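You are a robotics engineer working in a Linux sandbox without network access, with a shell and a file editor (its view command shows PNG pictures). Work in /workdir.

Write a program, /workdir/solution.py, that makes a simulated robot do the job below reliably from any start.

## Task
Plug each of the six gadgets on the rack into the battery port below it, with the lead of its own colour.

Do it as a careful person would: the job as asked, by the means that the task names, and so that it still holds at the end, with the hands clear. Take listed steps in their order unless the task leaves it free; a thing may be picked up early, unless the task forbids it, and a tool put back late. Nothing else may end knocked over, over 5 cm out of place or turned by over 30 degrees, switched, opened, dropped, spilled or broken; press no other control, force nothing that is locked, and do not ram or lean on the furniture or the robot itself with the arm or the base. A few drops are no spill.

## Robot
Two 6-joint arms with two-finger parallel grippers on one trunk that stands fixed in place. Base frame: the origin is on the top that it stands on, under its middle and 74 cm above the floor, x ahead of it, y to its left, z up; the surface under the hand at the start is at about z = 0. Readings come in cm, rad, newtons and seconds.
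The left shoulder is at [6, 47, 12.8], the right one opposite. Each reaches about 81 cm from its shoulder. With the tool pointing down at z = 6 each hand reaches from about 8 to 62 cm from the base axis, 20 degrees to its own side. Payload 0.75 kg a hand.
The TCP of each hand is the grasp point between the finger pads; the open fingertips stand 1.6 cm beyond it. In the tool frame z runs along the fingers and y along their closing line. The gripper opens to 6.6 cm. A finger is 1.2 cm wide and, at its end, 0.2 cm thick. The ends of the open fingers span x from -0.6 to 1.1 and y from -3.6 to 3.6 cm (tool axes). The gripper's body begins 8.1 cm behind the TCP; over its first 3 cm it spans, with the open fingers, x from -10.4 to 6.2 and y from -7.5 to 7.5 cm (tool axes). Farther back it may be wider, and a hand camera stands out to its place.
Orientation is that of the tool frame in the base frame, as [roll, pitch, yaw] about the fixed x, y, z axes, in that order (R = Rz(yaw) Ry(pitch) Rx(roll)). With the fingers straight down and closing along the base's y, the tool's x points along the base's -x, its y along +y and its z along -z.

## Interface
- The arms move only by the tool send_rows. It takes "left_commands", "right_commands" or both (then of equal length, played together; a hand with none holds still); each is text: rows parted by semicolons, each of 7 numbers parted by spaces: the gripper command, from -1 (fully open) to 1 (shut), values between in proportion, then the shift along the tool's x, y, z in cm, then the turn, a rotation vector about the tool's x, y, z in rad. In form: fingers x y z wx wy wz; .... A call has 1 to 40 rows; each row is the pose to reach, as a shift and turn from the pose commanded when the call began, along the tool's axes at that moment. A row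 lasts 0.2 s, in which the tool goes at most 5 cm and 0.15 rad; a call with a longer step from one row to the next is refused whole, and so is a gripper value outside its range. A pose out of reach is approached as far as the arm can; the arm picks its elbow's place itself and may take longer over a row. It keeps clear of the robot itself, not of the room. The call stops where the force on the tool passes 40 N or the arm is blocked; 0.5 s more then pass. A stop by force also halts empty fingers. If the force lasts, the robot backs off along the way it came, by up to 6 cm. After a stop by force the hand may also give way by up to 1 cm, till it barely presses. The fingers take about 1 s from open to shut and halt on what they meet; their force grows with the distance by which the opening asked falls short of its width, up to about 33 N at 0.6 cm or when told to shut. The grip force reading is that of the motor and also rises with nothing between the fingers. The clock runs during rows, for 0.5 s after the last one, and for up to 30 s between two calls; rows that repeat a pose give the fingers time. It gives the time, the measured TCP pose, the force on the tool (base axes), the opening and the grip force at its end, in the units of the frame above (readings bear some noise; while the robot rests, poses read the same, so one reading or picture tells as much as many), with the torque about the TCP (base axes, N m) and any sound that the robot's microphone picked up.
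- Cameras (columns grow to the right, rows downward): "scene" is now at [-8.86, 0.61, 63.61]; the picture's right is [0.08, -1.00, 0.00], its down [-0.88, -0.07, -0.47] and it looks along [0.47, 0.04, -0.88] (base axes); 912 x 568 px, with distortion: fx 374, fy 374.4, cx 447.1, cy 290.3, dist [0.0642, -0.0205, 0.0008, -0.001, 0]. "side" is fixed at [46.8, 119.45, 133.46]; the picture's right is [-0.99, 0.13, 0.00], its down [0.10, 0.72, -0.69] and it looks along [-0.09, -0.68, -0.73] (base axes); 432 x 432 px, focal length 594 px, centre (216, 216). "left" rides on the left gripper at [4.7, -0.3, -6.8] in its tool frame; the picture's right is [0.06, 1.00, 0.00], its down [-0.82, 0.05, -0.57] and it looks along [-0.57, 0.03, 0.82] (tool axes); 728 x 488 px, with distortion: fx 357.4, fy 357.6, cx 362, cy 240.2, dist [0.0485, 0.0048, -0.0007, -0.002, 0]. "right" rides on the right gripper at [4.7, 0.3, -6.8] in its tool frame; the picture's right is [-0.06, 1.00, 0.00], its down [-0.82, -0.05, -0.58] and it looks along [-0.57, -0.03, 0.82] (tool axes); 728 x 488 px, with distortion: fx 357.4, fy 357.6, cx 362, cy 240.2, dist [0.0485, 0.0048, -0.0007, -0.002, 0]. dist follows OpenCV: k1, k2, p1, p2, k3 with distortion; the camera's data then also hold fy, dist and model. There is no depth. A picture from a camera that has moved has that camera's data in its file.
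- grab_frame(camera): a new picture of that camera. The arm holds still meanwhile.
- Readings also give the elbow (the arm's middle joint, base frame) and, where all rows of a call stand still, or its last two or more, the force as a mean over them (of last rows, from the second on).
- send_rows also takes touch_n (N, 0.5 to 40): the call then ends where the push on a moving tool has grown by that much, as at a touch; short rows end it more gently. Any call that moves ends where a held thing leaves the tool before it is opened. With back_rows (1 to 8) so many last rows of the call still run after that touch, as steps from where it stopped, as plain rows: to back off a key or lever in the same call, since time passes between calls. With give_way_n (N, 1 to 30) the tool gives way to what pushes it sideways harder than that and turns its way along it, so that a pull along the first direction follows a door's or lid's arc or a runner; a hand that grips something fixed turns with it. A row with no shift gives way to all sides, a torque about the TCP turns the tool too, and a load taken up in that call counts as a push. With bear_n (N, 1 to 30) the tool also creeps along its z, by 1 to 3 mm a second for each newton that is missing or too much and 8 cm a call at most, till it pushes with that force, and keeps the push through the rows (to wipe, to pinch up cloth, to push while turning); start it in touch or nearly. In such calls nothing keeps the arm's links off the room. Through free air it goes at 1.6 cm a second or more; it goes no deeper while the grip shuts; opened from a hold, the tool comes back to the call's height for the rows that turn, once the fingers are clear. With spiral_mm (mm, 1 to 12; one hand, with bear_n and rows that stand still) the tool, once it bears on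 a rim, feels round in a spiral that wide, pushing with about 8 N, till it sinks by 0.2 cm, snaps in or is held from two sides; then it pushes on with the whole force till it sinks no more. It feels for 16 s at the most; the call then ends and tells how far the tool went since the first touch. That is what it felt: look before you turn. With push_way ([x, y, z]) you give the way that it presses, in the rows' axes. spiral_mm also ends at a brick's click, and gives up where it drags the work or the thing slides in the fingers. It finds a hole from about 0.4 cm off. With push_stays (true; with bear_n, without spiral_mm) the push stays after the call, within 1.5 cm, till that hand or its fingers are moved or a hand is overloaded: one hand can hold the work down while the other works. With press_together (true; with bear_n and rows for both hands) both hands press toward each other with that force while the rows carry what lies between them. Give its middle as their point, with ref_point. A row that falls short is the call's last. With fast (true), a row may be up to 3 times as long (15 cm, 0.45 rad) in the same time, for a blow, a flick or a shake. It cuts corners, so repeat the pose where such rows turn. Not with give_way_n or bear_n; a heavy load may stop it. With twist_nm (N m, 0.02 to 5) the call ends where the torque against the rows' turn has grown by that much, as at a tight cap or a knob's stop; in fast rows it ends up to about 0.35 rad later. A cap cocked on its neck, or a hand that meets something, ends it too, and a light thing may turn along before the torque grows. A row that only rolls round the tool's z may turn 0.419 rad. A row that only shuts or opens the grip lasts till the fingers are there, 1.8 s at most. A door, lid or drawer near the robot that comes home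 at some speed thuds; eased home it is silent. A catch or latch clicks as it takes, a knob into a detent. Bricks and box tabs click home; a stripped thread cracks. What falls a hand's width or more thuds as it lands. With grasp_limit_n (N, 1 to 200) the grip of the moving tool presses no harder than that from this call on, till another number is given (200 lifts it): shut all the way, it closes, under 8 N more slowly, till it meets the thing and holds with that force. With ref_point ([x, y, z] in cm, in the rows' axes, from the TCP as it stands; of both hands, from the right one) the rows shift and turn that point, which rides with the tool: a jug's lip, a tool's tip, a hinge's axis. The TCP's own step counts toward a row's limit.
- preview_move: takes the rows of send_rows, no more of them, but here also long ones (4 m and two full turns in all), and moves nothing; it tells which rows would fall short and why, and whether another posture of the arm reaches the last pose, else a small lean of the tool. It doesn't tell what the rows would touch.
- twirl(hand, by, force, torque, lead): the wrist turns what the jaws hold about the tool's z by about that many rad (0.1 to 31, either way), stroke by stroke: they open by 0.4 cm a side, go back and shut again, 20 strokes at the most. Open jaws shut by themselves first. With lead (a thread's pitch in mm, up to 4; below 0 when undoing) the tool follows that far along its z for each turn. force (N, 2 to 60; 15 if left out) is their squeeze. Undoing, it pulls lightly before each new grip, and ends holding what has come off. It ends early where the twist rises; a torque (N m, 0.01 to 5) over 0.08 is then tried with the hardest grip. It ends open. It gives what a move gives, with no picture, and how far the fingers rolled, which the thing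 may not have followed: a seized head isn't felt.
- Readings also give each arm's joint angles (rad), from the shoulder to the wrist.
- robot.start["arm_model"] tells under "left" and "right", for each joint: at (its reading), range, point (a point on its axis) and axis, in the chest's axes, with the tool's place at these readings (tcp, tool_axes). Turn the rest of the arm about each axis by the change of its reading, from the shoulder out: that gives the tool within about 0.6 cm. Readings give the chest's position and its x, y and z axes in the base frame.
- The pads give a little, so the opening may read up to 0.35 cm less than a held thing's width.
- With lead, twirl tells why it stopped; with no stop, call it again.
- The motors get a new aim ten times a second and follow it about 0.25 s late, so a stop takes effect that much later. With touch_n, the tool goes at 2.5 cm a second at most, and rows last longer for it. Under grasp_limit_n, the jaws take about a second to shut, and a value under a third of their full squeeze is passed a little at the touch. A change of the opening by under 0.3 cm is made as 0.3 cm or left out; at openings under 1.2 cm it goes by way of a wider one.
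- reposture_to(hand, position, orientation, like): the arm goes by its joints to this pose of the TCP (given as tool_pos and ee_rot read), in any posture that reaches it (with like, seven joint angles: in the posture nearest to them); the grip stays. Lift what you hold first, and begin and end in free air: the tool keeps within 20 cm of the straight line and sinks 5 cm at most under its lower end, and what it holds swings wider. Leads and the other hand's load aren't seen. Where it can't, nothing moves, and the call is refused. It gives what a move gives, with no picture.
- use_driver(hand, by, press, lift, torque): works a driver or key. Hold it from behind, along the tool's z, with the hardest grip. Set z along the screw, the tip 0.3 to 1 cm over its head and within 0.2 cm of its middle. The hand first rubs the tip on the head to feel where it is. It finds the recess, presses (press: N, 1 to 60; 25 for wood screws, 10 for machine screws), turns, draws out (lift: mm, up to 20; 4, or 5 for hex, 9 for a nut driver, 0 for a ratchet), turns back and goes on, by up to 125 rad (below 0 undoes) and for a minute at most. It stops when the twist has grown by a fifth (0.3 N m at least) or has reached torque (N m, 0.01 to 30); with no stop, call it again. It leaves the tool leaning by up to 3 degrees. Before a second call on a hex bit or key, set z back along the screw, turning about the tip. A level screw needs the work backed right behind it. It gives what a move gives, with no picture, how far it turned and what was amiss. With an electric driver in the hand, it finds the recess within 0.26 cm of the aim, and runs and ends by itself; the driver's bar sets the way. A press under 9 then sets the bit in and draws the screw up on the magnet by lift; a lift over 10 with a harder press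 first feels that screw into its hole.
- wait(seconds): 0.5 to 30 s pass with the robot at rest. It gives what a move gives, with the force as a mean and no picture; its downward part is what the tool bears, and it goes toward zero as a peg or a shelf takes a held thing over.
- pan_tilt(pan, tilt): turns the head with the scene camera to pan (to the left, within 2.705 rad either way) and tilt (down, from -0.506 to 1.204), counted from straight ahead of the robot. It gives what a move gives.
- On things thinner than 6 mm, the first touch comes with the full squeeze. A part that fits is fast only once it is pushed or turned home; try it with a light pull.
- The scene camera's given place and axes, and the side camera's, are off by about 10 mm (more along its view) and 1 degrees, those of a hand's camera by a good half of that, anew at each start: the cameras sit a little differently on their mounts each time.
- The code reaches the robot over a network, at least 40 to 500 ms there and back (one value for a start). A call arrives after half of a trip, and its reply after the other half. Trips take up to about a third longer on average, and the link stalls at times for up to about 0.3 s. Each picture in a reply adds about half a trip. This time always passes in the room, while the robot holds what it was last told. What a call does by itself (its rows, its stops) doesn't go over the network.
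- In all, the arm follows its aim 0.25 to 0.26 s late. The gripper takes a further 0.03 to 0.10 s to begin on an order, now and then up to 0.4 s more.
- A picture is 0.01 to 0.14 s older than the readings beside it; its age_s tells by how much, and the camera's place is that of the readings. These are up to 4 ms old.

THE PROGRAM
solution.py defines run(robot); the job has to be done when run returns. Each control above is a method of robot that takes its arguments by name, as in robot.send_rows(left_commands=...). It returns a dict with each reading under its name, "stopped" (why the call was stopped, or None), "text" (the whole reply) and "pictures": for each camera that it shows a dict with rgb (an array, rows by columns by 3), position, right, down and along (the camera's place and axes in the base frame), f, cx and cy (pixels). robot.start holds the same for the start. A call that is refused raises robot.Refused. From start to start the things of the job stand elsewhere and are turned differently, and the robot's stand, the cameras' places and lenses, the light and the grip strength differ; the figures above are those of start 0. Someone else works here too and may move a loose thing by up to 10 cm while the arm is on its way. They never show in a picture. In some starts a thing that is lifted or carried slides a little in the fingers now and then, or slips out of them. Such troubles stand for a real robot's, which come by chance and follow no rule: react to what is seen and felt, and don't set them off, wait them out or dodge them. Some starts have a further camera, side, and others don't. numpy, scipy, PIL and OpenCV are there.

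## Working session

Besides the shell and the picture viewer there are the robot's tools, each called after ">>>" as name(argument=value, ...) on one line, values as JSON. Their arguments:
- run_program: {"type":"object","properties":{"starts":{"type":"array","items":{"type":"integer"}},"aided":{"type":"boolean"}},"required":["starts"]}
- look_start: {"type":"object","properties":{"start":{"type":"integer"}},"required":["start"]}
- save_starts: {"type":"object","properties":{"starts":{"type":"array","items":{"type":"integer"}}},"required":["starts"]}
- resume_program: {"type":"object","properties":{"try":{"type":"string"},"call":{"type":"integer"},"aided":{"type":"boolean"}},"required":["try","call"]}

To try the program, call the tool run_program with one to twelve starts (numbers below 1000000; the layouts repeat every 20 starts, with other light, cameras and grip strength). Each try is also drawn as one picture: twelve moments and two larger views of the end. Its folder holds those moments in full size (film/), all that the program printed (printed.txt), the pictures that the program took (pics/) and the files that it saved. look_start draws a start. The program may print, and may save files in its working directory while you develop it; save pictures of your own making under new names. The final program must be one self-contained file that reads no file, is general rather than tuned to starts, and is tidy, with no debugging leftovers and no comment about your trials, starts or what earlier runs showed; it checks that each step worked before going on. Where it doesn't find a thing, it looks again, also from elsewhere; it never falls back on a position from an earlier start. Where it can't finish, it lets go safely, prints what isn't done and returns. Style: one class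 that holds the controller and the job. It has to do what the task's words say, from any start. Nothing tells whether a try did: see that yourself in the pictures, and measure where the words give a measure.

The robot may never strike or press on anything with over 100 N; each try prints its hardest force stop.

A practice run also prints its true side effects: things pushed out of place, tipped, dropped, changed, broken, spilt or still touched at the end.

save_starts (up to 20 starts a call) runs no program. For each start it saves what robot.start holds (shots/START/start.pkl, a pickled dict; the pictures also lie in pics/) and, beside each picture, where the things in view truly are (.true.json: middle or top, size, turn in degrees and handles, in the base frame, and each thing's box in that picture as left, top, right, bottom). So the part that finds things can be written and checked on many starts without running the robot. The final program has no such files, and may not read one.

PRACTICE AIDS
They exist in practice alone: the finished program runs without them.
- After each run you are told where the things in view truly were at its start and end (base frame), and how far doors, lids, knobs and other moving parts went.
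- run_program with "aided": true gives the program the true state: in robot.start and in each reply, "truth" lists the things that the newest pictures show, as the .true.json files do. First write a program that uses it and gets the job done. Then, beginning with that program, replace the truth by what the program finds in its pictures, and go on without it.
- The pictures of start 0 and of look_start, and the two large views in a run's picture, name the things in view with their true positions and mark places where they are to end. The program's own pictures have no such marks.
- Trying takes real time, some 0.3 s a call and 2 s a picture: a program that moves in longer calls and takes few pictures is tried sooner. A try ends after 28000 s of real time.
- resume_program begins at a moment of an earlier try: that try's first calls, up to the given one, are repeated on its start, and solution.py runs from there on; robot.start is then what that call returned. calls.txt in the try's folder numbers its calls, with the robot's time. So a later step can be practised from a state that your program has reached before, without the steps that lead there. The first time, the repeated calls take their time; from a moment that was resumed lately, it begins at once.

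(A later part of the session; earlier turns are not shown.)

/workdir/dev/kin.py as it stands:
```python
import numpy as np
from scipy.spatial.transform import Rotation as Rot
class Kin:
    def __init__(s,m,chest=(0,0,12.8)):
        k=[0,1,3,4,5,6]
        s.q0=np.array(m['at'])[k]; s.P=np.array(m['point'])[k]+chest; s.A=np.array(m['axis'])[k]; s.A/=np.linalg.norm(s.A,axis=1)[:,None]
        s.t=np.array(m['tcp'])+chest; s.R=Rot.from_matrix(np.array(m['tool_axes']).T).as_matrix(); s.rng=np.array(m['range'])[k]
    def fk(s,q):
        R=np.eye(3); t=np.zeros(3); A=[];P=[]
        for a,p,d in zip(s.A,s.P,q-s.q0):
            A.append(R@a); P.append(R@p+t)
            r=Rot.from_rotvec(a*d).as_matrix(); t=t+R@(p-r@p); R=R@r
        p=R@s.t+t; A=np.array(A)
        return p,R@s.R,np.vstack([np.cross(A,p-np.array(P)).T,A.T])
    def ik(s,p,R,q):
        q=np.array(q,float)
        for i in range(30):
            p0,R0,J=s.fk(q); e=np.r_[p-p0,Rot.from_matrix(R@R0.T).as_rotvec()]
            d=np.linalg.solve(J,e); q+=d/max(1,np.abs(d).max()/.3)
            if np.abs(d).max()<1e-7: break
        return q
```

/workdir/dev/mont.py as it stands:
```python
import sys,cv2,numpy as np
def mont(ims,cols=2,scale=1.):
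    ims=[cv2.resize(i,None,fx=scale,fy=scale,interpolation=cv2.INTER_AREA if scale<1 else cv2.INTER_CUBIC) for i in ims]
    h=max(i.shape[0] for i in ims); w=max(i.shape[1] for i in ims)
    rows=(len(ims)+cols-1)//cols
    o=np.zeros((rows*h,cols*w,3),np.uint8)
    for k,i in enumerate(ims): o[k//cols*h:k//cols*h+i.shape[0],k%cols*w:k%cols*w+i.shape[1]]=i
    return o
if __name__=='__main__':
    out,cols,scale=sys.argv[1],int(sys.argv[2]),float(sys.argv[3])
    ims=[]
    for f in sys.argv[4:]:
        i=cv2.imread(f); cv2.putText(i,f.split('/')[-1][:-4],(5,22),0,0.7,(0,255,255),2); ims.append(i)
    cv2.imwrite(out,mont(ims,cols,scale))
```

View /tmp/m0.png

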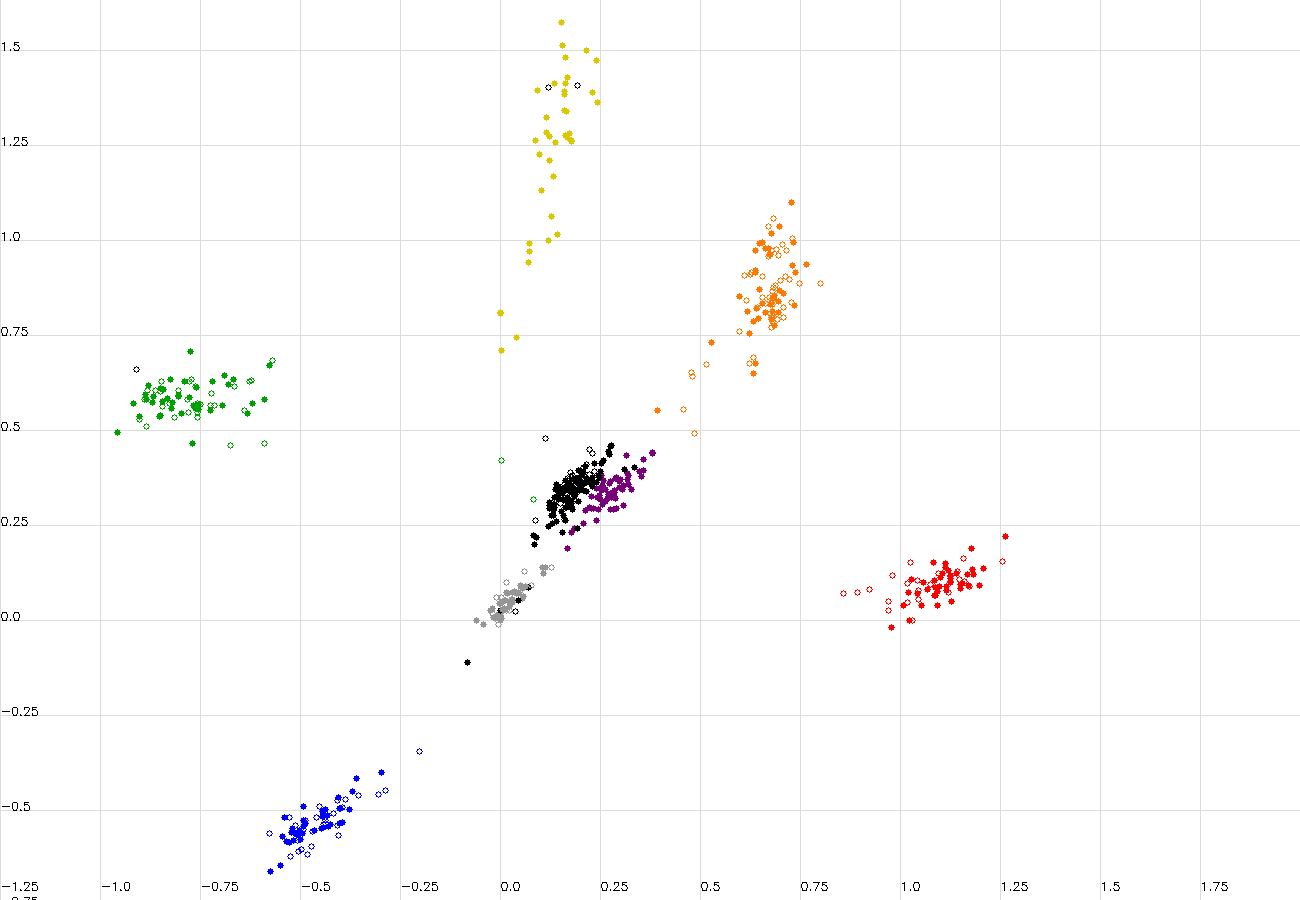

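```bash
cd /workdir; cat > dev/p1_geo.py <<'E'
from types import SimpleNamespace

import cv2
import numpy as np
from scipy.optimize import least_squares
from scipy.spatial.transform import Rotation

inv = np.linalg.inv
norm = np.linalg.norm


def pose(xyz=(0, 0, 0), rotvec=(0, 0, 0)):
    """4 x 4 pose from a position and a rotation vector."""
    out = np.eye(4)
    out[:3, :3] = cv2.Rodrigues(np.array(rotvec, float))[0]
    out[:3, 3] = xyz
    return out


def twist(frame):
    """Position and rotation vector of a pose, as six numbers."""
    return np.r_[frame[:3, 3], Rotation.from_matrix(frame[:3, :3]).as_rotvec()]


def carry(frame, points):
    return np.asarray(points, float) @ frame[:3, :3].T + frame[:3, 3]


def make_view(picture):
    rgb = np.ascontiguousarray(picture['rgb'], np.float32)
    given = pose(picture['position'])
    given[:3, :3] = Rotation.from_matrix(np.c_[picture['right'], picture['down'], picture['along']]).as_matrix()
    return SimpleNamespace(rgb=rgb, given=given, pose=given, f=np.array([picture['f'], picture.get('fy', picture['f'])]),
                           centre=np.array([picture['cx'], picture['cy']]), dist=np.array(picture.get('dist', np.zeros(5)), float),
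                           wood=np.array([0.19, 0.35]))


def project(view, points, camera=None):
    """Pixels of points given in the frame in which the camera has the given pose."""
    q = carry(inv(view.pose if camera is None else camera), points)
    x, y = np.moveaxis(np.clip(q[..., :2] / np.maximum(q[..., 2:], 1e-3), -1.6, 1.6), -1, 0)
    k1, k2, p1, p2, k3 = view.dist
    r = x * x + y * y
    s = 1 + r * (k1 + r * (k2 + r * k3))
    return np.stack([x * s + 2 * p1 * x * y + p2 * (r + 2 * x * x),
                     y * s + 2 * p2 * x * y + p1 * (r + 2 * y * y)], -1) * view.f + view.centre


def rays(view, pixels):
    """Directions, in the camera's axes, in which pixels look."""
    q = (np.array(pixels, float).reshape(-1, 1, 2) - view.centre) / view.f
    q = cv2.undistortPoints(q, np.eye(3), view.dist)[:, 0]
    return np.c_[q, np.ones(len(q))]


def sample(image, pixels):
    """Image values at a 2-D array of pixels; zero outside the picture."""
    return cv2.remap(image, pixels.astype(np.float32), None, cv2.INTER_LINEAR)


def inside(view, pixels, margin=1):
    return np.all((pixels >= margin) & (pixels <= np.array(view.rgb.shape[1::-1]) - 1 - margin), -1)
E
cat > dev/rack0.py <<'E'
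import sys; sys.path.insert(0,'/workdir/dev')
from p1_geo import *
CH=dict(orange=(.68,.87),red=(1.1,.1),blue=(-.47,-.54),white=(.02,.05),green=(-.8,.58),yellow=(.15,1.25))
PY=[18.22,11.86,4.29,-2.96,-10.23,-17.37]; GZ=[8.6,7.55,7.55,7.75,7.5,8.25]
def chroma(rgb):
    l=np.log(rgb+15); return l[...,:2]-l[...,1:]
def score(view,c):
    rgb=cv2.GaussianBlur(view.rgb,(0,0),.8)
    a=np.array(CH[c])-[.19,.35]; d=(chroma(rgb)-view.wood)/(a@a)
    s=np.clip((d@a-np.abs(d@[-a[1],a[0]])-.25)/.25,0,1)
    if c=='white': s*=np.clip((rgb[...,1]-50)/30,0,1)
    return s.astype(np.float32)
def coarse(view,span,yaws):
    """rack pose in the view's frame"""
    maps={c:cv2.GaussianBlur(score(view,c),(0,0),1.5) for c in CH if c!='white'}
    best=np.zeros(3)
    for sx,sy,step,ya in ((*span,1.5,yaws),(1.5,1.5,.3,np.arange(-.06,.061,.015))):
        G=np.stack(np.meshgrid(np.arange(-sx,sx+.01,step),np.arange(-sy,sy+.01,step),ya),-1).reshape(-1,3)+best
        tot=0
        for (c,_),y,z in zip(CH.items(),PY,GZ):
            if c=='white': continue
            w=2.1 if c=='orange' else 3.3; top=2*z-7.0
            P=[(x,y+dy,top,1) for x in(4,6.5,9) for dy in(-w+.5,0,w-.5)]+[(3.55,y+dy,7.4,1) for dy in(-w+.5,w-.5)]+[(3.55,y+dy,6.2,-.5) for dy in(-w+.5,0,w-.5)]+[(5,y+dy,top,-.5) for dy in(-w-.8,w+.8)]
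            P=np.array(P); cs,sn=np.cos(G[:,2:]),np.sin(G[:,2:])
            W=np.stack([G[:,:1]+cs*P[:,0]-sn*P[:,1],G[:,1:2]+sn*P[:,0]+cs*P[:,1],P[:,2]+0*cs],-1)
            tot=tot+sample(maps[c],project(view,W))@P[:,3]/55
        best=G[np.argmax(tot)]
    return pose([*best[:2],0],[0,0,best[2]]),tot.max()
RES=0.03
def flat(view,c,hw,hh,img=None):
    ny,nz=int(round(hw/RES)),int(round(hh/RES))
    Y,Z=np.meshgrid(-np.arange(-ny,ny+1)*RES,-np.arange(-nz,nz+1)*RES)
    uv=project(view,np.stack([0*Y,Y,Z],-1)+c)
    return sample(view.rgb.max(2) if img is None else img,uv)
def templ(kind):
    hw,hh={'A':(.95,.55),'C':(.75,.42),'R':(.6,.6)}[kind]
    ny,nz=int(round(hw/RES)),int(round(hh/RES))
    Y,Z=np.abs(np.meshgrid(np.arange(-ny,ny+1)*RES,np.arange(-nz,nz+1)*RES))
    d={'A':np.maximum(Y-.65,Z-.26),'C':np.maximum(Y-.48,Z-.19),'R':np.hypot(Y,Z)-.33}[kind]
    return np.clip(d/RES+.5,0,1).astype(np.float32)
MARKS={}
for i in range(6):
    MARKS[f'A{i+1}']=[np.array([0,PY[i],2.5]),templ('A')]
    MARKS[f'G{i+1}']=[np.array([3.55,PY[i],GZ[i]]),templ('R' if i in(0,5) else 'C')]
def match(view,span,thr=.8):
    out={}; img=view.rgb.max(2)
    for n,(c,t) in MARKS.items():
        uv=project(view,c+np.array([[0,0,0],[0,1,0],[0,0,1]])*RES)
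        if not inside(view,uv[0],5): continue
        px=norm(uv[1:]-uv[0],axis=1)
        tb=cv2.GaussianBlur(t,(0,0),1./px[0],sigmaY=1./px[1],borderType=cv2.BORDER_REPLICATE)
        k=int(span/RES)
        r=cv2.matchTemplate(flat(view,c,(t.shape[1]//2+k)*RES,(t.shape[0]//2+k)*RES,img),tb,cv2.TM_CCOEFF_NORMED)
        i,j=np.unravel_index(r.argmax(),r.shape)
        if r[i,j]<thr or not(0<i<2*k and 0<j<2*k): continue
        f=lambda a,b,c:.5*(a-c)/(a-2*b+c-1e-9)
        p=c-np.array([0,j-k+f(*r[i,j-1:j+2]),i-k+f(*r[i-1:i+2,j])])*RES
        out[n]=(project(view,p),r[i,j])
    return out
def fit(view,m,prior,sig):
    P=np.array([MARKS[n][0] for n in m]); uv=np.array([v[0] for v in m.values()])
    f=lambda x:np.r_[(project(view,P,prior@pose(x[:3],x[3:]))-uv).ravel()/.5,x/sig]
    s=least_squares(f,twist(inv(prior)@view.pose),loss='soft_l1')
    s=least_squares(f,s.x,loss='cauchy',f_scale=2)
    view.pose=prior@pose(s.x[:3],s.x[3:])
    return norm(s.fun[:-6].reshape(-1,2),axis=1)*.5
def track(view,spans=(1.5,.6,.3),sig=np.array([1,1,1,.08,.08,.08])):
    prior=view.pose
    for sp in spans:
        m=match(view,sp)
        if len(m)<2: return {},[]
        e=fit(view,m,prior,sig)
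    return m,e
def draw(view,m,flip=True):
    im=view.rgb[:,:,::-1].astype(np.uint8).copy()
    for n,(c,_) in MARKS.items():
        cv2.circle(im,tuple(np.round(project(view,c)).astype(int)),2,(0,255,0) if n in m else (0,0,255),-1)
    return im[::-1,::-1].copy() if flip else im
if __name__=='__main__':
    import pickle,time
    from mont import mont
    out=[];bad=[]
    for s in (0,3,8,11):
        L=pickle.load(open(f'runs/004_start{s}/log.pkl','rb'))
        v=make_view(L[0]['pic']); v.pose=inv(pose([33,0,0]))@v.given
        t=time.time(); T,sc=coarse(v,(15,21),np.arange(-.3,.31,.06)); v.pose=inv(T)@v.pose
        m,e=track(v,sig=np.array([1,1,1.5,.02,.02,.02])); rack=v.given@inv(v.pose)
        print(s,sc,twist(pose([33,0,0])@T).round(3),twist(rack).round(3),len(m),np.round(e,1),time.time()-t)
        line=''
        for k,d in enumerate(L):
            if d['tag']!='rack': continue
            v=make_view(d['pic']); v.pose=inv(rack)@v.given
            T,sc=coarse(v,(6,6),np.arange(-.18,.19,.06)); v.pose=inv(T)@v.pose
            m,e=track(v)
            ok=len(m)>=4 and max(e)<4
            if not ok:
                v.pose=inv(rack)@v.given; m,e=track(v,(2.5,1,.3)); ok=len(m)>=4 and max(e)<4
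            line+=f' {len(m)}:{max(e,default=0):.1f}'
            if ok: out.append((s,k,d['cam'],v.pose))
            else: bad.append(draw(v,m))
        print(line)
    pickle.dump(out,open('/tmp/poses.pkl','wb'))
    if bad: cv2.imwrite('/tmp/m0.png',mont(bad[:12],4,.5))
E
python3 dev/rack0.py
```

```text
0 0.8273694247260912 [35.7  0.6  0.   0.   0.   0. ] [35.7  0.6 -0.   0.   0.   0. ] 0 [] 0.23668169975280762
 0:0.0 0:0.0 0:0.0 0:0.0 0:0.0 0:0.0 0:0.0 0:0.0 0:0.0 0:0.0 0:0.0 0:0.0 0:0.0 0:0.0 0:0.0 0:0.0 0:0.0 0:0.0 0:0.0 0:0.0 0:0.0 0:0.0 0:0.0 0:0.0
3 0.9240038618222157 [3.15e+01 1.50e+00 0.00e+00 0.00e+00 0.00e+00 1.50e-02] [ 3.15e+01  1.50e+00 -0.00e+00 -0.00e+00  0.00e+00  1.50e-02] 0 [] 0.2678525447845459
 0:0.0 0:0.0 0:0.0 0:0.0 0:0.0 0:0.0 0:0.0 0:0.0 0:0.0 0:0.0 0:0.0 0:0.0 0:0.0 0:0.0 0:0.0 0:0.0 0:0.0 0:0.0 0:0.0 0:0.0 0:0.0 0:0.0 0:0.0 0:0.0
8 0.7837988621241742 [33.3   -1.5    0.     0.     0.     0.045] [33.3   -1.5   -0.     0.     0.     0.045] 4 [0.5 0.5 1.  1.4] 0.23572468757629395
 0:0.0 0:0.0 0:0.0 0:0.0 0:0.0 0:0.0 0:0.0 0:0.0 0:0.0 0:0.0 0:0.0 0:0.0 0:0.0 0:0.0 0:0.0 0:0.0 0:0.0 0:0.0 0:0.0 0:0.0 0:0.0 0:0.0 0:0.0 0:0.0
11 0.8380739613548609 [24.6  -6.3   0.    0.    0.   -0.06] [24.6  -6.3  -0.    0.    0.   -0.06] 0 [] 0.2354567050933838
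 0:0.0 0:0.0 0:0.0 0:0.0 0:0.0 0:0.0 0:0.0 0:0.0 0:0.0 0:0.0 0:0.0 0:0.0 0:0.0 0:0.0 0:0.0 0:0.0 0:0.0 0:0.0 0:0.0 0:0.0 0:0.0 0:0.0 0:0.0 0:0.0
```

```bash
cd /workdir; cat > /tmp/t.py <<'E'
import sys; sys.path.insert(0,'dev')
from rack0 import *
import pickle
from mont import mont
L=pickle.load(open(f'runs/004_start0/log.pkl','rb'))
rack=pose([35.7,.6,0]); ims=[]
for k in (2,4,5,20):
    v=make_view(L[k]['pic']); v.pose=inv(rack)@v.given
    T,sc=coarse(v,(6,6),np.arange(-.18,.19,.06)); v.pose=inv(T)@v.pose
    m=match(v,1.5,.1); print(sc,twist(T).round(2),{n:round(float(x[1]),2) for n,x in m.items()}); ims.append(draw(v,m))
cv2.imwrite('/tmp/m0.png',mont(ims,2,.7))
E
python3 /tmp/t.py
```

```text
0.5077246806793059 [1.2  0.3  0.   0.   0.   0.16] {'A1': 0.96, 'G1': 0.4, 'A2': 0.94, 'G2': 0.82, 'A3': 0.89, 'G3': 0.81, 'A4': 0.56, 'G4': 0.77, 'A5': 0.42, 'G5': 0.35, 'A6': 0.45, 'G6': 0.58}
0.337822060181669 [-1.2  -0.3   0.    0.    0.    0.18] {'A1': 0.65, 'G1': 0.43, 'G2': 0.76, 'A3': 0.97, 'G3': 0.71, 'A4': 0.97, 'G4': 0.99, 'A5': 0.44, 'G5': 0.39, 'A6': 0.4, 'G6': 0.47}
0.2828536403388698 [-3.3  -1.8   0.    0.    0.    0.04] {'A2': 0.49, 'G2': 0.37, 'G3': 0.64, 'A4': 0.59, 'G4': 0.63, 'G5': 0.35, 'A6': 0.39}
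0.38057800161502553 [3.   0.9  0.   0.   0.   0.21] {'A1': 0.47, 'G1': 0.69, 'A2': 0.39, 'G2': 0.48, 'G3': 0.58, 'A4': 0.38, 'G4': 0.58, 'A5': 0.41, 'G5': 0.89, 'G6': 0.81}
```

View /tmp/m0.png

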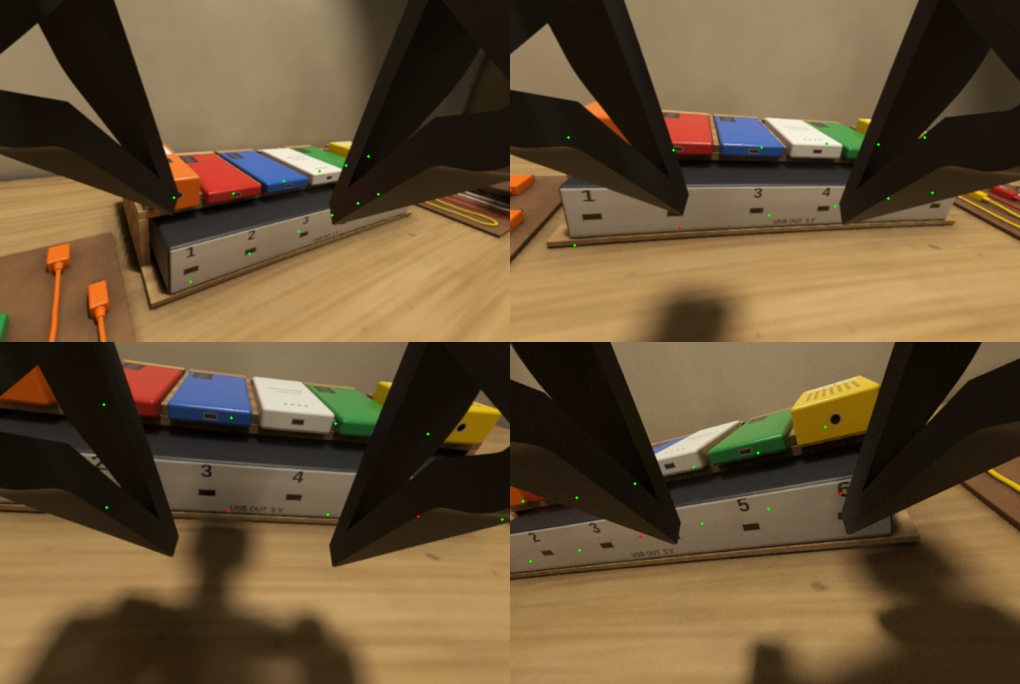

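```bash
cd /workdir; cat >> dev/p1_geo.py <<'E'


def solve(misfit, x, spread, tolerances=(30, 10, 4, 2, 2)):
    """Robust Gauss-Newton fit of x, which is expected within spread of zero. Gives x and its covariance."""
    x = np.array(x, float)
    prior = np.diag(1 / np.square(spread))
    for tolerance in tolerances:
        r = misfit(x)
        slope = np.stack([(misfit(x + step) - r).ravel() / 1e-5 for step in np.eye(len(x)) * 1e-5], 1)
        weight = np.repeat(1 / (1 + np.mean(r.reshape(len(r), -1) ** 2, 1) / tolerance ** 2), r.size // len(r))
        covariance = inv(slope.T * weight @ slope + prior)
        x -= covariance @ (slope.T @ (weight * r.ravel()) + prior @ x)
    return x, covariance
E
python3 - <<'E'
s=open('dev/rack0.py').read()
a=s.index("def fit("); b=s.index("def draw(")
s=s[:a]+'''def fit(view,m,prior,sig):
    P=np.array([MARKS[n][0] for n in m]); uv=np.array([v[0] for v in m.values()])
    f=lambda x:(project(view,P,prior@pose(x[:3],x[3:]))-uv)/.5
    x,_=solve(f,twist(inv(prior)@view.pose),sig,(100,30,10,4,2,2))
    view.pose=prior@pose(x[:3],x[3:])
    return norm(f(x),axis=1)*.5
def track(view,spans=(1.5,.6,.3),sig=np.array([1.5,1.5,1.5,.07,.07,.07]),thr=.8):
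    prior=view.pose
    for sp in spans:
        m=match(view,sp,thr)
        if len(m)<1: return {},[]
        e=fit(view,m,prior,sig)
    return m,e
'''+s[b:]
s=s.replace("        uv=project(view,c+np.array","        if span>2 and (n[0]!='G' or n=='G4'): continue\n        uv=project(view,c+np.array")
s=s.replace("        i,j=np.unravel_index","        if span>2: r*=cv2.blur(flat(view,c,k*RES,k*RES,score(view,list(CH)[int(n[1])-1])),(70,30))>.5\n        i,j=np.unravel_index")
s=s.replace("""            T,sc=coarse(v,(6,6),np.arange(-.18,.19,.06)); v.pose=inv(T)@v.pose
            m,e=track(v)""","            m,e=track(v,(5,2,1,.4),thr=.75)")
s=s.replace("""            if not ok:
                v.pose=inv(rack)@v.given; m,e=track(v,(2.5,1,.3)); ok=len(m)>=4 and max(e)<4
""","").replace("    out=[];bad=[]","    out=[];bad=[];np.set_printoptions(suppress=True)").replace(".02,.02,.02]))",".02,.02,.02]),thr=.7)")
open('dev/rack0.py','w').write(s)
E
python3 dev/rack0.py
```

```text
0 0.8273694247260912 [35.7  0.6  0.   0.   0.   0. ] [33.259  0.865  2.415  0.019  0.011 -0.029] 9 [0.1 0.3 0.1 0.2 0.2 0.3 0.2 0.3 0.3] 0.2704136371612549
 0:0.0 1:0.0 0:0.0 0:0.0 0:0.0 0:0.0 0:0.0 0:0.0 6:0.2 6:0.6 8:0.2 6:0.5 5:0.2 6:0.6 0:0.0 0:0.0 5:0.2 0:0.0 0:0.0 0:0.0 7:0.6 0:0.0 0:0.0 2:0.0
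3 0.9240038618222157 [31.5    1.5    0.     0.     0.     0.015] [30.382  1.454  0.977 -0.004  0.011  0.009] 9 [0.1 0.4 0.2 0.2 0.1 0.3 0.2 0.4 0.4] 0.2622370719909668
 9:0.5 9:0.7 7:0.2 5:0.6 7:0.5 7:0.9 5:0.5 6:0.5 7:0.3 6:0.8 8:0.5 4:0.3 5:0.2 7:0.8 5:0.3 7:0.2 6:0.6 5:0.2 0:0.0 0:0.0 6:0.6 5:0.5 0:0.0 0:0.0
8 0.7837988621241742 [33.3   -1.5    0.     0.     0.     0.045] [34.303 -1.537 -1.54  -0.002  0.006  0.043] 9 [0.1 0.4 0.1 0.1 0.2 0.2 0.2 0.2 0.5] 0.23496317863464355
 7:0.4 8:0.5 6:0.2 4:0.2 7:0.4 7:0.9 5:0.5 5:0.6 5:0.3 4:0.6 6:0.2 3:0.2 5:0.4 0:0.0 5:0.2 6:0.2 3:0.2 5:0.2 0:0.0 0:0.0 5:0.5 5:0.8 0:0.0 2:0.0
11 0.8380739613548609 [24.6  -6.3   0.    0.    0.   -0.06] [23.308 -6.206  1.83  -0.008  0.017 -0.064] 9 [0.1 0.5 0.1 0.2 0.3 0.5 0.3 0.5 0.7] 0.24143671989440918
 9:0.5 10:0.8 0:0.0 0:0.0 0:0.0 0:0.0 0:0.0 0:0.0 6:0.6 5:0.6 5:4.9 1:0.0 5:0.4 0:0.0 0:0.0 0:0.0 6:0.6 7:0.2 3:0.2 5:0.8 0:0.0 6:0.8 0:0.0 1:0.0
```

```bash
cd /workdir; python3 - <<'E'
s=open('dev/rack0.py').read()
s=s.replace("rack=v.given@inv(v.pose)","""P=np.array([MARKS[n][0] for n in m]); uv=np.array([q[0] for q in m.values()])
        rk=lambda x:pose([33,0,0])@T@pose([x[0],x[1],0],[0,0,x[2]])
        x,_=solve(lambda x:(project(v,P,inv(rk(x))@v.given@pose(x[3:6],x[6:]))-uv)/.4,np.zeros(9),[9,9,1,.7,.7,2,.012,.012,.012]); rack=rk(x)""")
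open('dev/rack0.py','w').write(s)
E
python3 dev/rack0.py
```

```text
0 0.8273694247260912 [35.7  0.6  0.   0.   0.   0. ] [34.956  0.468  0.     0.     0.    -0.039] 9 [0.1 0.3 0.1 0.2 0.2 0.3 0.2 0.3 0.3] 0.27244019508361816
 6:0.2 8:0.3 6:0.3 5:0.5 7:0.5 6:0.7 6:0.5 6:0.5 6:0.3 6:0.6 8:0.2 6:0.4 5:0.3 6:0.6 6:0.7 7:0.4 5:0.2 5:0.2 0:0.0 3:0.2 7:0.6 6:0.8 2:0.0 2:0.0
3 0.9240038618222157 [31.5    1.5    0.     0.     0.     0.015] [31.778  1.939  0.     0.     0.     0.007] 9 [0.1 0.4 0.2 0.2 0.1 0.3 0.2 0.4 0.4] 0.26091742515563965
 9:0.5 9:0.7 7:0.2 5:0.6 7:0.5 7:1.0 5:0.5 6:0.5 7:0.3 6:0.8 8:0.5 4:0.3 5:0.2 7:0.8 5:0.3 7:0.2 6:0.6 5:0.2 0:0.0 0:0.0 6:0.6 5:0.5 0:0.0 0:0.0
8 0.7837988621241742 [33.3   -1.5    0.     0.     0.     0.045] [34.412 -1.28   0.     0.     0.     0.042] 9 [0.1 0.4 0.1 0.1 0.2 0.2 0.2 0.2 0.5] 0.23827505111694336
 7:0.4 8:0.5 6:0.2 4:0.2 7:0.4 7:0.9 5:0.5 5:0.6 5:0.2 4:0.6 6:0.2 3:0.1 5:0.3 0:0.0 5:0.2 6:0.2 3:0.2 5:0.2 0:0.0 0:0.0 5:0.5 5:0.8 0:0.0 2:0.0
11 0.8380739613548609 [24.6  -6.3   0.    0.    0.   -0.06] [25.753 -5.586  0.     0.     0.    -0.066] 9 [0.1 0.5 0.1 0.2 0.3 0.5 0.3 0.5 0.7] 0.22887539863586426
 9:0.5 10:0.8 8:0.3 0:0.0 0:0.0 0:0.0 5:0.1 5:0.3 6:0.6 5:0.6 8:0.6 2:0.0 5:0.4 8:1.0 4:0.1 6:0.4 6:0.6 7:0.2 3:0.3 5:0.8 6:0.6 6:0.8 4:0.3 5:0.6
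```

View /tmp/m0.png

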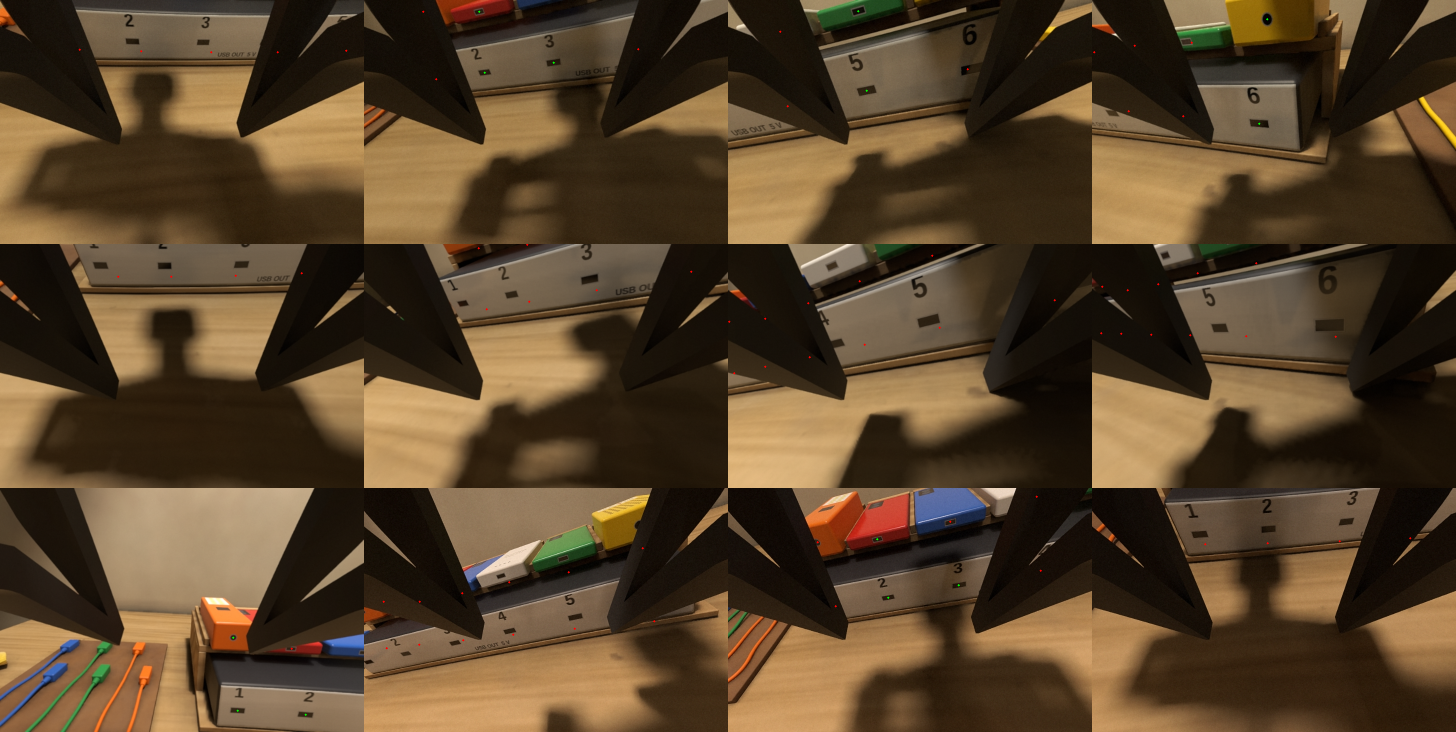

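```bash
cd /workdir; cat > dev/avg.py <<'E'
import sys; sys.path.insert(0,'dev')
from rack0 import *
import pickle
from mont import mont
PS=pickle.load(open('/tmp/poses.pkl','rb')); Ls={s:pickle.load(open(f'runs/004_start{s}/log.pkl','rb')) for s in(0,3,8,11)}
items={f'D{i+1}':([0,PY[i],4.4],.9,.9,f'A{i+1}') for i in range(6)}
items.update({n:(c,.9,.9,n) for n,(c,_) in sorted(MARKS.items())}); items['L']=([0,0,1.15],2.7,.6,'A4')
acc={n:[] for n in items}
for s,k,cam,T in PS:
    v=make_view(Ls[s][k]['pic']); v.pose=T; m=match(v,.3,.85)
    for n,(c,w,h,a) in items.items():
        if a in m and norm(T[:3,3]-c)<24:
            f=flat(v,np.array(c),w,h,v.rgb); acc[n].append(f/np.median(f.max(2)))
av={n:np.median(a,0) for n,a in acc.items()}; print({n:len(a) for n,a in acc.items()})
pickle.dump(av,open('dev/av.pkl','wb'))
def big(a):
    i=cv2.resize(np.clip(a[:,:,::-1]*170,0,255).astype(np.uint8),None,fx=4,fy=4,interpolation=cv2.INTER_CUBIC); h,w=i.shape[:2]
    for y in np.arange(-2.6,2.7,.2):
        for z in np.arange(-.8,.9,.2): cv2.circle(i,(int(w/2+y/RES*4),int(h/2+z/RES*4)),1 if abs(y)<.01 or abs(z)<.01 else 0,(255,255,0),-1)
    return i
m=mont([big(a) for n,a in av.items() if n!='L'],6); cv2.imwrite('/tmp/m0.png',np.vstack([m,np.pad(big(av['L']),((0,0),(0,m.shape[1]-724),(0,0)))]))
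for n in ('A2','A3','A4','G1','G2','G3','G4','G5','G6'):
    g=av[n].max(2); o=[]
    for p in (g[28:33].mean(0),g[:,28:33].mean(1)):
        d=np.diff(p); lo=p[28:33].mean(); i=30
        a=30-np.argmax(p[30::-1]>(lo+1)/2); b=30+np.argmax(p[30:]>(lo+1)/2); t=(lo+1)/2
        o.append(round(float((b-(p[b]-t)/(p[b]-p[b-1])-a-(p[a]-t)/(p[a]-p[a+1]))*RES),3))
    print(n,o)
E
python3 dev/avg.py
```

```text
{'D1': 23, 'D2': 34, 'D3': 39, 'D4': 36, 'D5': 24, 'D6': 14, 'A1': 21, 'A2': 28, 'A3': 37, 'A4': 33, 'A5': 24, 'A6': 14, 'G1': 14, 'G2': 24, 'G3': 18, 'G4': 32, 'G5': 10, 'G6': 8, 'L': 33}
A2 [1.321, 0.543]
A3 [1.324, 0.552]
A4 [1.322, 0.551]
G1 [0.665, 0.641]
G2 [0.936, 0.337]
G3 [0.931, 0.32]
G4 [1.004, 0.412]
G5 [0.918, 0.316]
G6 [0.667, 0.649]
```

View /tmp/m0.png

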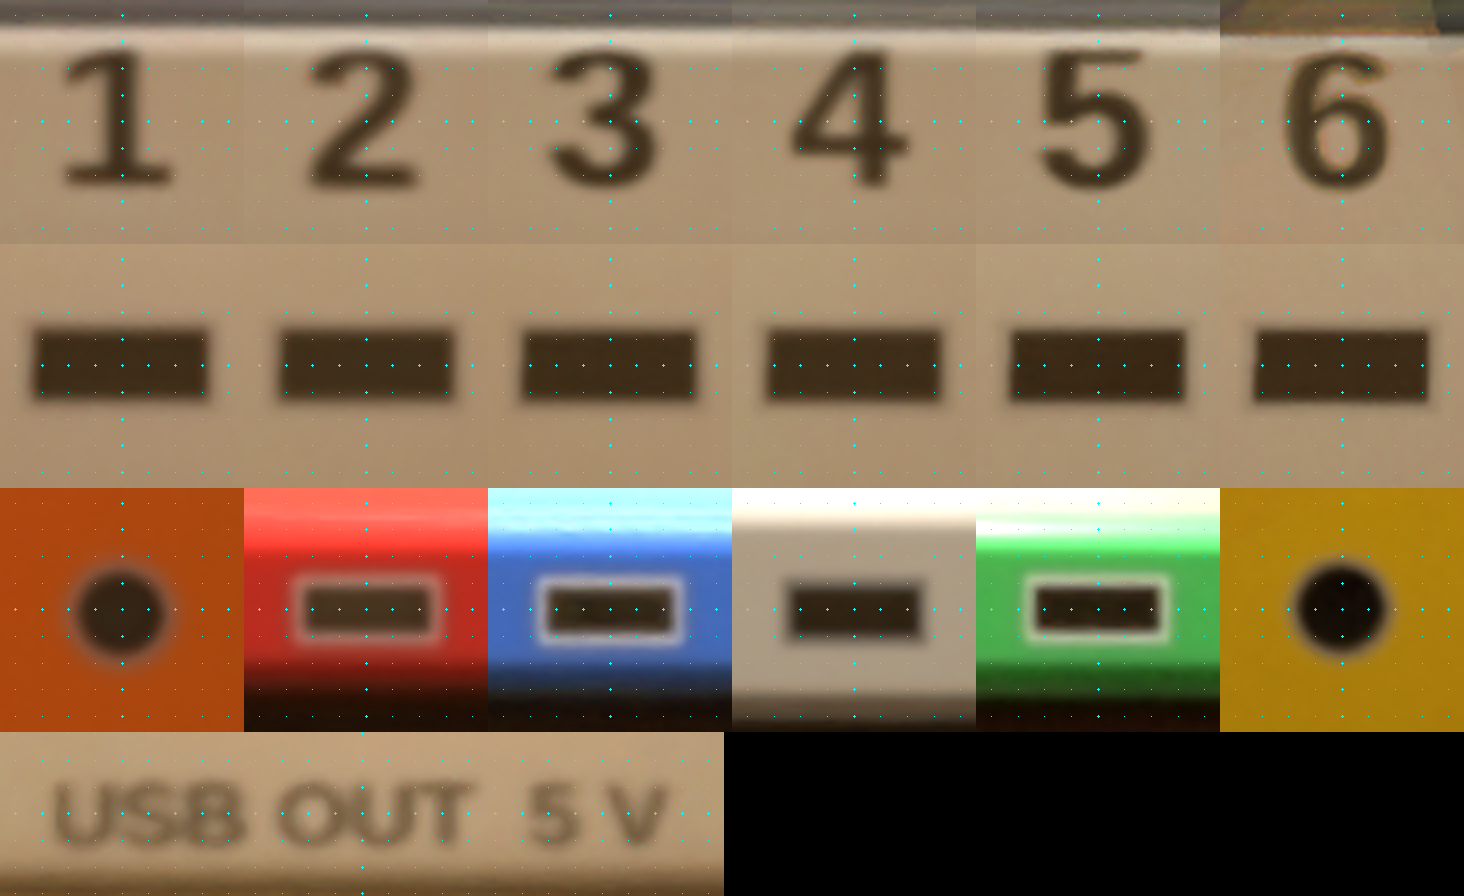

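```bash
cd /workdir; python3 - <<'E'
s=open('dev/rack0.py').read()
s=s.replace("def match(",'''NUM=([(-36,31),(5,47),(5,-41),(-34,-41),(31,-41)],
[(-33,30),(-24,42),(-3,47),(18,41),(27,25),(18,6),(-20,-20),(-34,-41),(31,-41)],
[(-35,32),(-22,44),(-3,47),(17,41),(24,27),(13,10),(-10,4),(15,-3),(26,-20),(17,-37),(-4,-42),(-25,-38),(-37,-26)],
[(14,-42),(14,45),(5,45),(-40,-20),(33,-20)],
[(25,48),(-29,48),(-33,5),(0,14),(20,5),(28,-14),(19,-36),(-3,-43),(-24,-39),(-35,-27)],
[(24,37),(0,47),(-22,38),(-33,10),(-31,-20),(-20,-38),(0,-43),(20,-35),(26,-15),(19,5),(0,12),(-30,-2)])
for i,st in enumerate(NUM):
    im=np.full((111,123),255,np.uint8); cv2.polylines(im,[np.array(st)*[1,-1]+[61,55]],False,0,16)
    MARKS[f'D{i+1}']=[np.array([0,PY[i],4.4]),cv2.resize(im,(41,37),interpolation=cv2.INTER_AREA).astype(np.float32)/255]
def match(''',1).replace("Y-.65,Z-.26","Y-.66,Z-.275").replace("Y-.48,Z-.19","Y-.475,Z-.18")
open('dev/rack0.py','w').write(s)
E
cat > dev/ba1.py <<'E'
import sys; sys.path.insert(0,'dev')
from rack0 import *
from kin import Kin
import pickle
np.set_printoptions(precision=2,suppress=True,linewidth=170)
PS=pickle.load(open('/tmp/poses.pkl','rb')); SS=(0,3,8,11); Ls={s:pickle.load(open(f'runs/004_start{s}/log.pkl','rb')) for s in SS}
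obs=[]
for s,k,cam,T in PS:
    v=make_view(Ls[s][k]['pic']); v.pose=T; m,e=track(v,(.4,.25),thr=.87); v.rgb=v.rgb[:1,:1]
    if len(m)>=7: obs.append((s,k,cam,v,m))
print(len(obs))
names=sorted(MARKS); P0=np.array([MARKS[n][0] for n in names]); isG=np.array([n[0]=='G' for n in names])
def pts(x,s):
    P=P0+x[:54].reshape(18,3); P[isG]+=x[54:126].reshape(4,6,3)[SS.index(s)]; return P
def one(x,o,d): return (project(o[3],pts(x,o[0])[[names.index(n) for n in o[4]]],o[3].pose@pose(d[:3],d[3:]))-np.array([q[0] for q in o[4].values()]))/.15
sp=np.full((18,3),.5); sp[:6]=[1e-4,.5,1e-4]; sp[0,1]=sp[5,1]=1e-4; sp[6:12,0]=1e-3
sp=np.r_[sp.ravel(),np.tile([.1,.1,.005],24)]
x=np.zeros(126); D=np.zeros((len(obs),6))
for it in range(6):
    H=np.diag(1/sp**2); g=x/sp**2; keep=[]
    for o,d in zip(obs,D):
        r=one(x,o,d); w=np.repeat(1/(1+(r**2).mean(1)/4),2); r=r.ravel()
        A=np.stack([(one(x+e,o,d).ravel()-r)/1e-5 for e in np.eye(126)*1e-5],1); B=np.stack([(one(x,o,d+e).ravel()-r)/1e-5 for e in np.eye(6)*1e-5],1)
        Bi=inv(B.T*w@B); C=A.T*w@B; H+=A.T*w@A-C@Bi@C.T; g+=A.T@(w*r)-C@Bi@(B.T@(w*r)); keep.append((Bi,C,B.T@(w*r),r))
    dx=-inv(H)@g; x+=dx
    for d,(Bi,C,b,r) in zip(D,keep): d-=Bi@(b+C.T@dx)
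print('rms px',np.concatenate([k[3] for k in keep]).std()*.15)
sd=np.sqrt(np.diag(inv(H)))
for i,n in enumerate(names): print(n,(P0+x[:54].reshape(18,3))[i].round(3).tolist(),sd[3*i:3*i+3],x[54:126].reshape(4,6,3)[:,i-12,:2].ravel() if n[0]=='G' else '')
pickle.dump([(o[0],o[1],o[2],o[3].pose@pose(d[:3],d[3:]),o[3].given,{k:v for k,v in Ls[o[0]][o[1]].items() if k!='pic'}) for o,d in zip(obs,D)],open('dev/poses2.pkl','wb'))
E
python3 dev/ba1.py
cat > dev/cal1.py <<'E'
import sys; sys.path.insert(0,'dev')
from p1_geo import *
from kin import Kin
import pickle
np.set_printoptions(precision=2,suppress=True,linewidth=170)
PS=pickle.load(open('dev/poses2.pkl','rb'))
for s in (0,3,8,11):
  for h in('left','right'):
    K=Kin(pickle.load(open(f'shots/{s}/start.pkl','rb'))['arm_model'][h]); O=[p for p in PS if p[0]==s and p[2]==h]
    Q=[];M=[]
    for o in O:
        r=o[5]; T=pose(r[h+'_tool_pos'],Rotation.from_euler('xyz',r[h+'_ee_rot']).as_rotvec()); Q.append(K.ik(T[:3,3],T[:3,:3],np.array(r[h+'_joint angles'])[[0,1,3,4,5,6]])); M.append(inv(T)@o[4])
    def F(q):
        p,R,_=K.fk(q); T=pose(p); T[:3,:3]=R; return T
    r0=twist(O[0][4]@inv(O[0][3]))
    def f(x):
        W=inv(pose([r0[0]+x[0],r0[1]+x[1],x[2]],[0,0,x[3]])); m=M[0]@pose(x[10:13],x[13:16]); out=[]
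        for q,o in zip(Q,O):
            A=W@F(q+x[4:10]); B=o[3]@inv(m)
            out.append(np.r_[B[:3,3]-A[:3,3],twist(B@inv(A))[3:]]/[.2,.2,.2,.01,.01,.01])
        return np.array(out)
    x,C=solve(f,np.zeros(16),[9,9,.1,1,.001,.03,.03,.04,.04,.06,.5,.5,.5,.01,.01,.01])
    e=f(x)*[.2,.2,.2,.57,.57,.57]
    print(s,h,len(O),'rack',r0[:2]+x[:2],round(x[3]*57.3,1),'dq',np.degrees(x[5:10]),'mount',x[10:13],np.degrees(x[13:]),'res',e.std(0))
E
python3 dev/cal1.py
```

```text
54
rms px 0.08326996782812028
A1 [0.0, 18.22, 2.5] [0. 0. 0.] 
A2 [-0.0, 11.852, 2.5] [0. 0. 0.] 
A3 [-0.0, 4.293, 2.5] [0.   0.01 0.  ] 
A4 [0.0, -2.969, 2.5] [0.   0.01 0.  ] 
A5 [0.0, -10.219, 2.5] [0.   0.01 0.  ] 
A6 [-0.0, -17.37, 2.5] [0. 0. 0.] 
D1 [0.001, 18.256, 4.426] [0. 0. 0.] 
D2 [-0.0, 11.862, 4.421] [0.   0.01 0.  ] 
D3 [0.0, 4.277, 4.421] [0.   0.01 0.  ] 
D4 [-0.0, -2.965, 4.44] [0.   0.01 0.  ] 
D5 [-0.0, -10.237, 4.416] [0.   0.01 0.  ] 
D6 [-0.0, -17.368, 4.426] [0. 0. 0.] 
G1 [3.659, 18.218, 8.451] [0.05 0.05 0.01] [-0.01  0.    0.01 -0.    0.    0.    0.   -0.  ]
G2 [3.677, 11.851, 7.457] [0.05 0.05 0.01] [-0. -0.  0. -0.  0.  0.  0.  0.]
G3 [3.67, 4.29, 7.458] [0.05 0.05 0.01] [-0.   -0.   -0.01 -0.    0.01  0.01 -0.    0.  ]
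G4 [3.676, -2.966, 7.647] [0.05 0.05 0.01] [ 0.01  0.   -0.    0.    0.01 -0.   -0.01 -0.  ]
G5 [3.671, -10.217, 7.455] [0.06 0.06 0.01] [-0.01 -0.   -0.    0.    0.01 -0.    0.    0.  ]
G6 [3.65, -17.371, 8.238] [0.06 0.06 0.01] [-0.   -0.01  0.01  0.    0.    0.   -0.    0.  ]
0 left 10 rack [36.8   0.42] -0.9 dq [ 0.54  0.08 -4.19 -0.98  0.69] mount [-0.05 -0.37 -0.84] [-0.82  0.09  0.05] res [0.08 0.1  0.08 0.14 0.15 0.11]
0 right 6 rack [35.02  0.03] -1.1 dq [ 0.61 -0.12 -0.11  1.37  3.64] mount [-0.07 -0.92  0.  ] [-0.68 -0.3  -0.08] res [0.12 0.09 0.09 0.07 0.13 0.23]
3 left 11 rack [30.42  2.7 ] 0.8 dq [ 1.16  0.09 -3.49 -0.33 -0.65] mount [ 0.46 -1.    1.34] [-0.79 -0.03 -0.06] res [0.09 0.09 0.06 0.13 0.21 0.17]
3 right 6 rack [29.07  1.94] 0.6 dq [0.5  0.28 0.27 0.12 0.82] mount [ 0.   -0.85  0.83] [-0.35 -0.01  0.02] res [0.07 0.07 0.08 0.09 0.2  0.1 ]
8 left 7 rack [34.57 -1.89] 2.7 dq [ 0.24  0.13 -1.07 -1.77 -3.32] mount [ 0.03 -0.24  0.26] [-0.12 -0.07  0.06] res [0.07 0.08 0.02 0.16 0.21 0.18]
8 right 2 rack [33.75 -1.25] 4.5 dq [ 1.25  0.09  1.42 -2.36  2.84] mount [-0.23 -0.26  0.14] [-0.07  0.08  0.18] res [0.09 0.04 0.03 0.09 0.14 0.11]
11 left 6 rack [25.43 -5.82] -5.0 dq [ 0.3   0.08  0.31 -1.23 -2.97] mount [-0.02 -0.37 -0.48] [-0.22 -0.02  0.09] res [0.06 0.08 0.04 0.11 0.12 0.18]
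11 right 6 rack [26.28 -6.11] -4.9 dq [ 0.81 -0.71 -3.62 -0.35 -3.85] mount [-0.02 -0.57  0.48] [-0.4   0.   -0.13] res [0.06 0.04 0.05 0.15 0.18 0.15]
```

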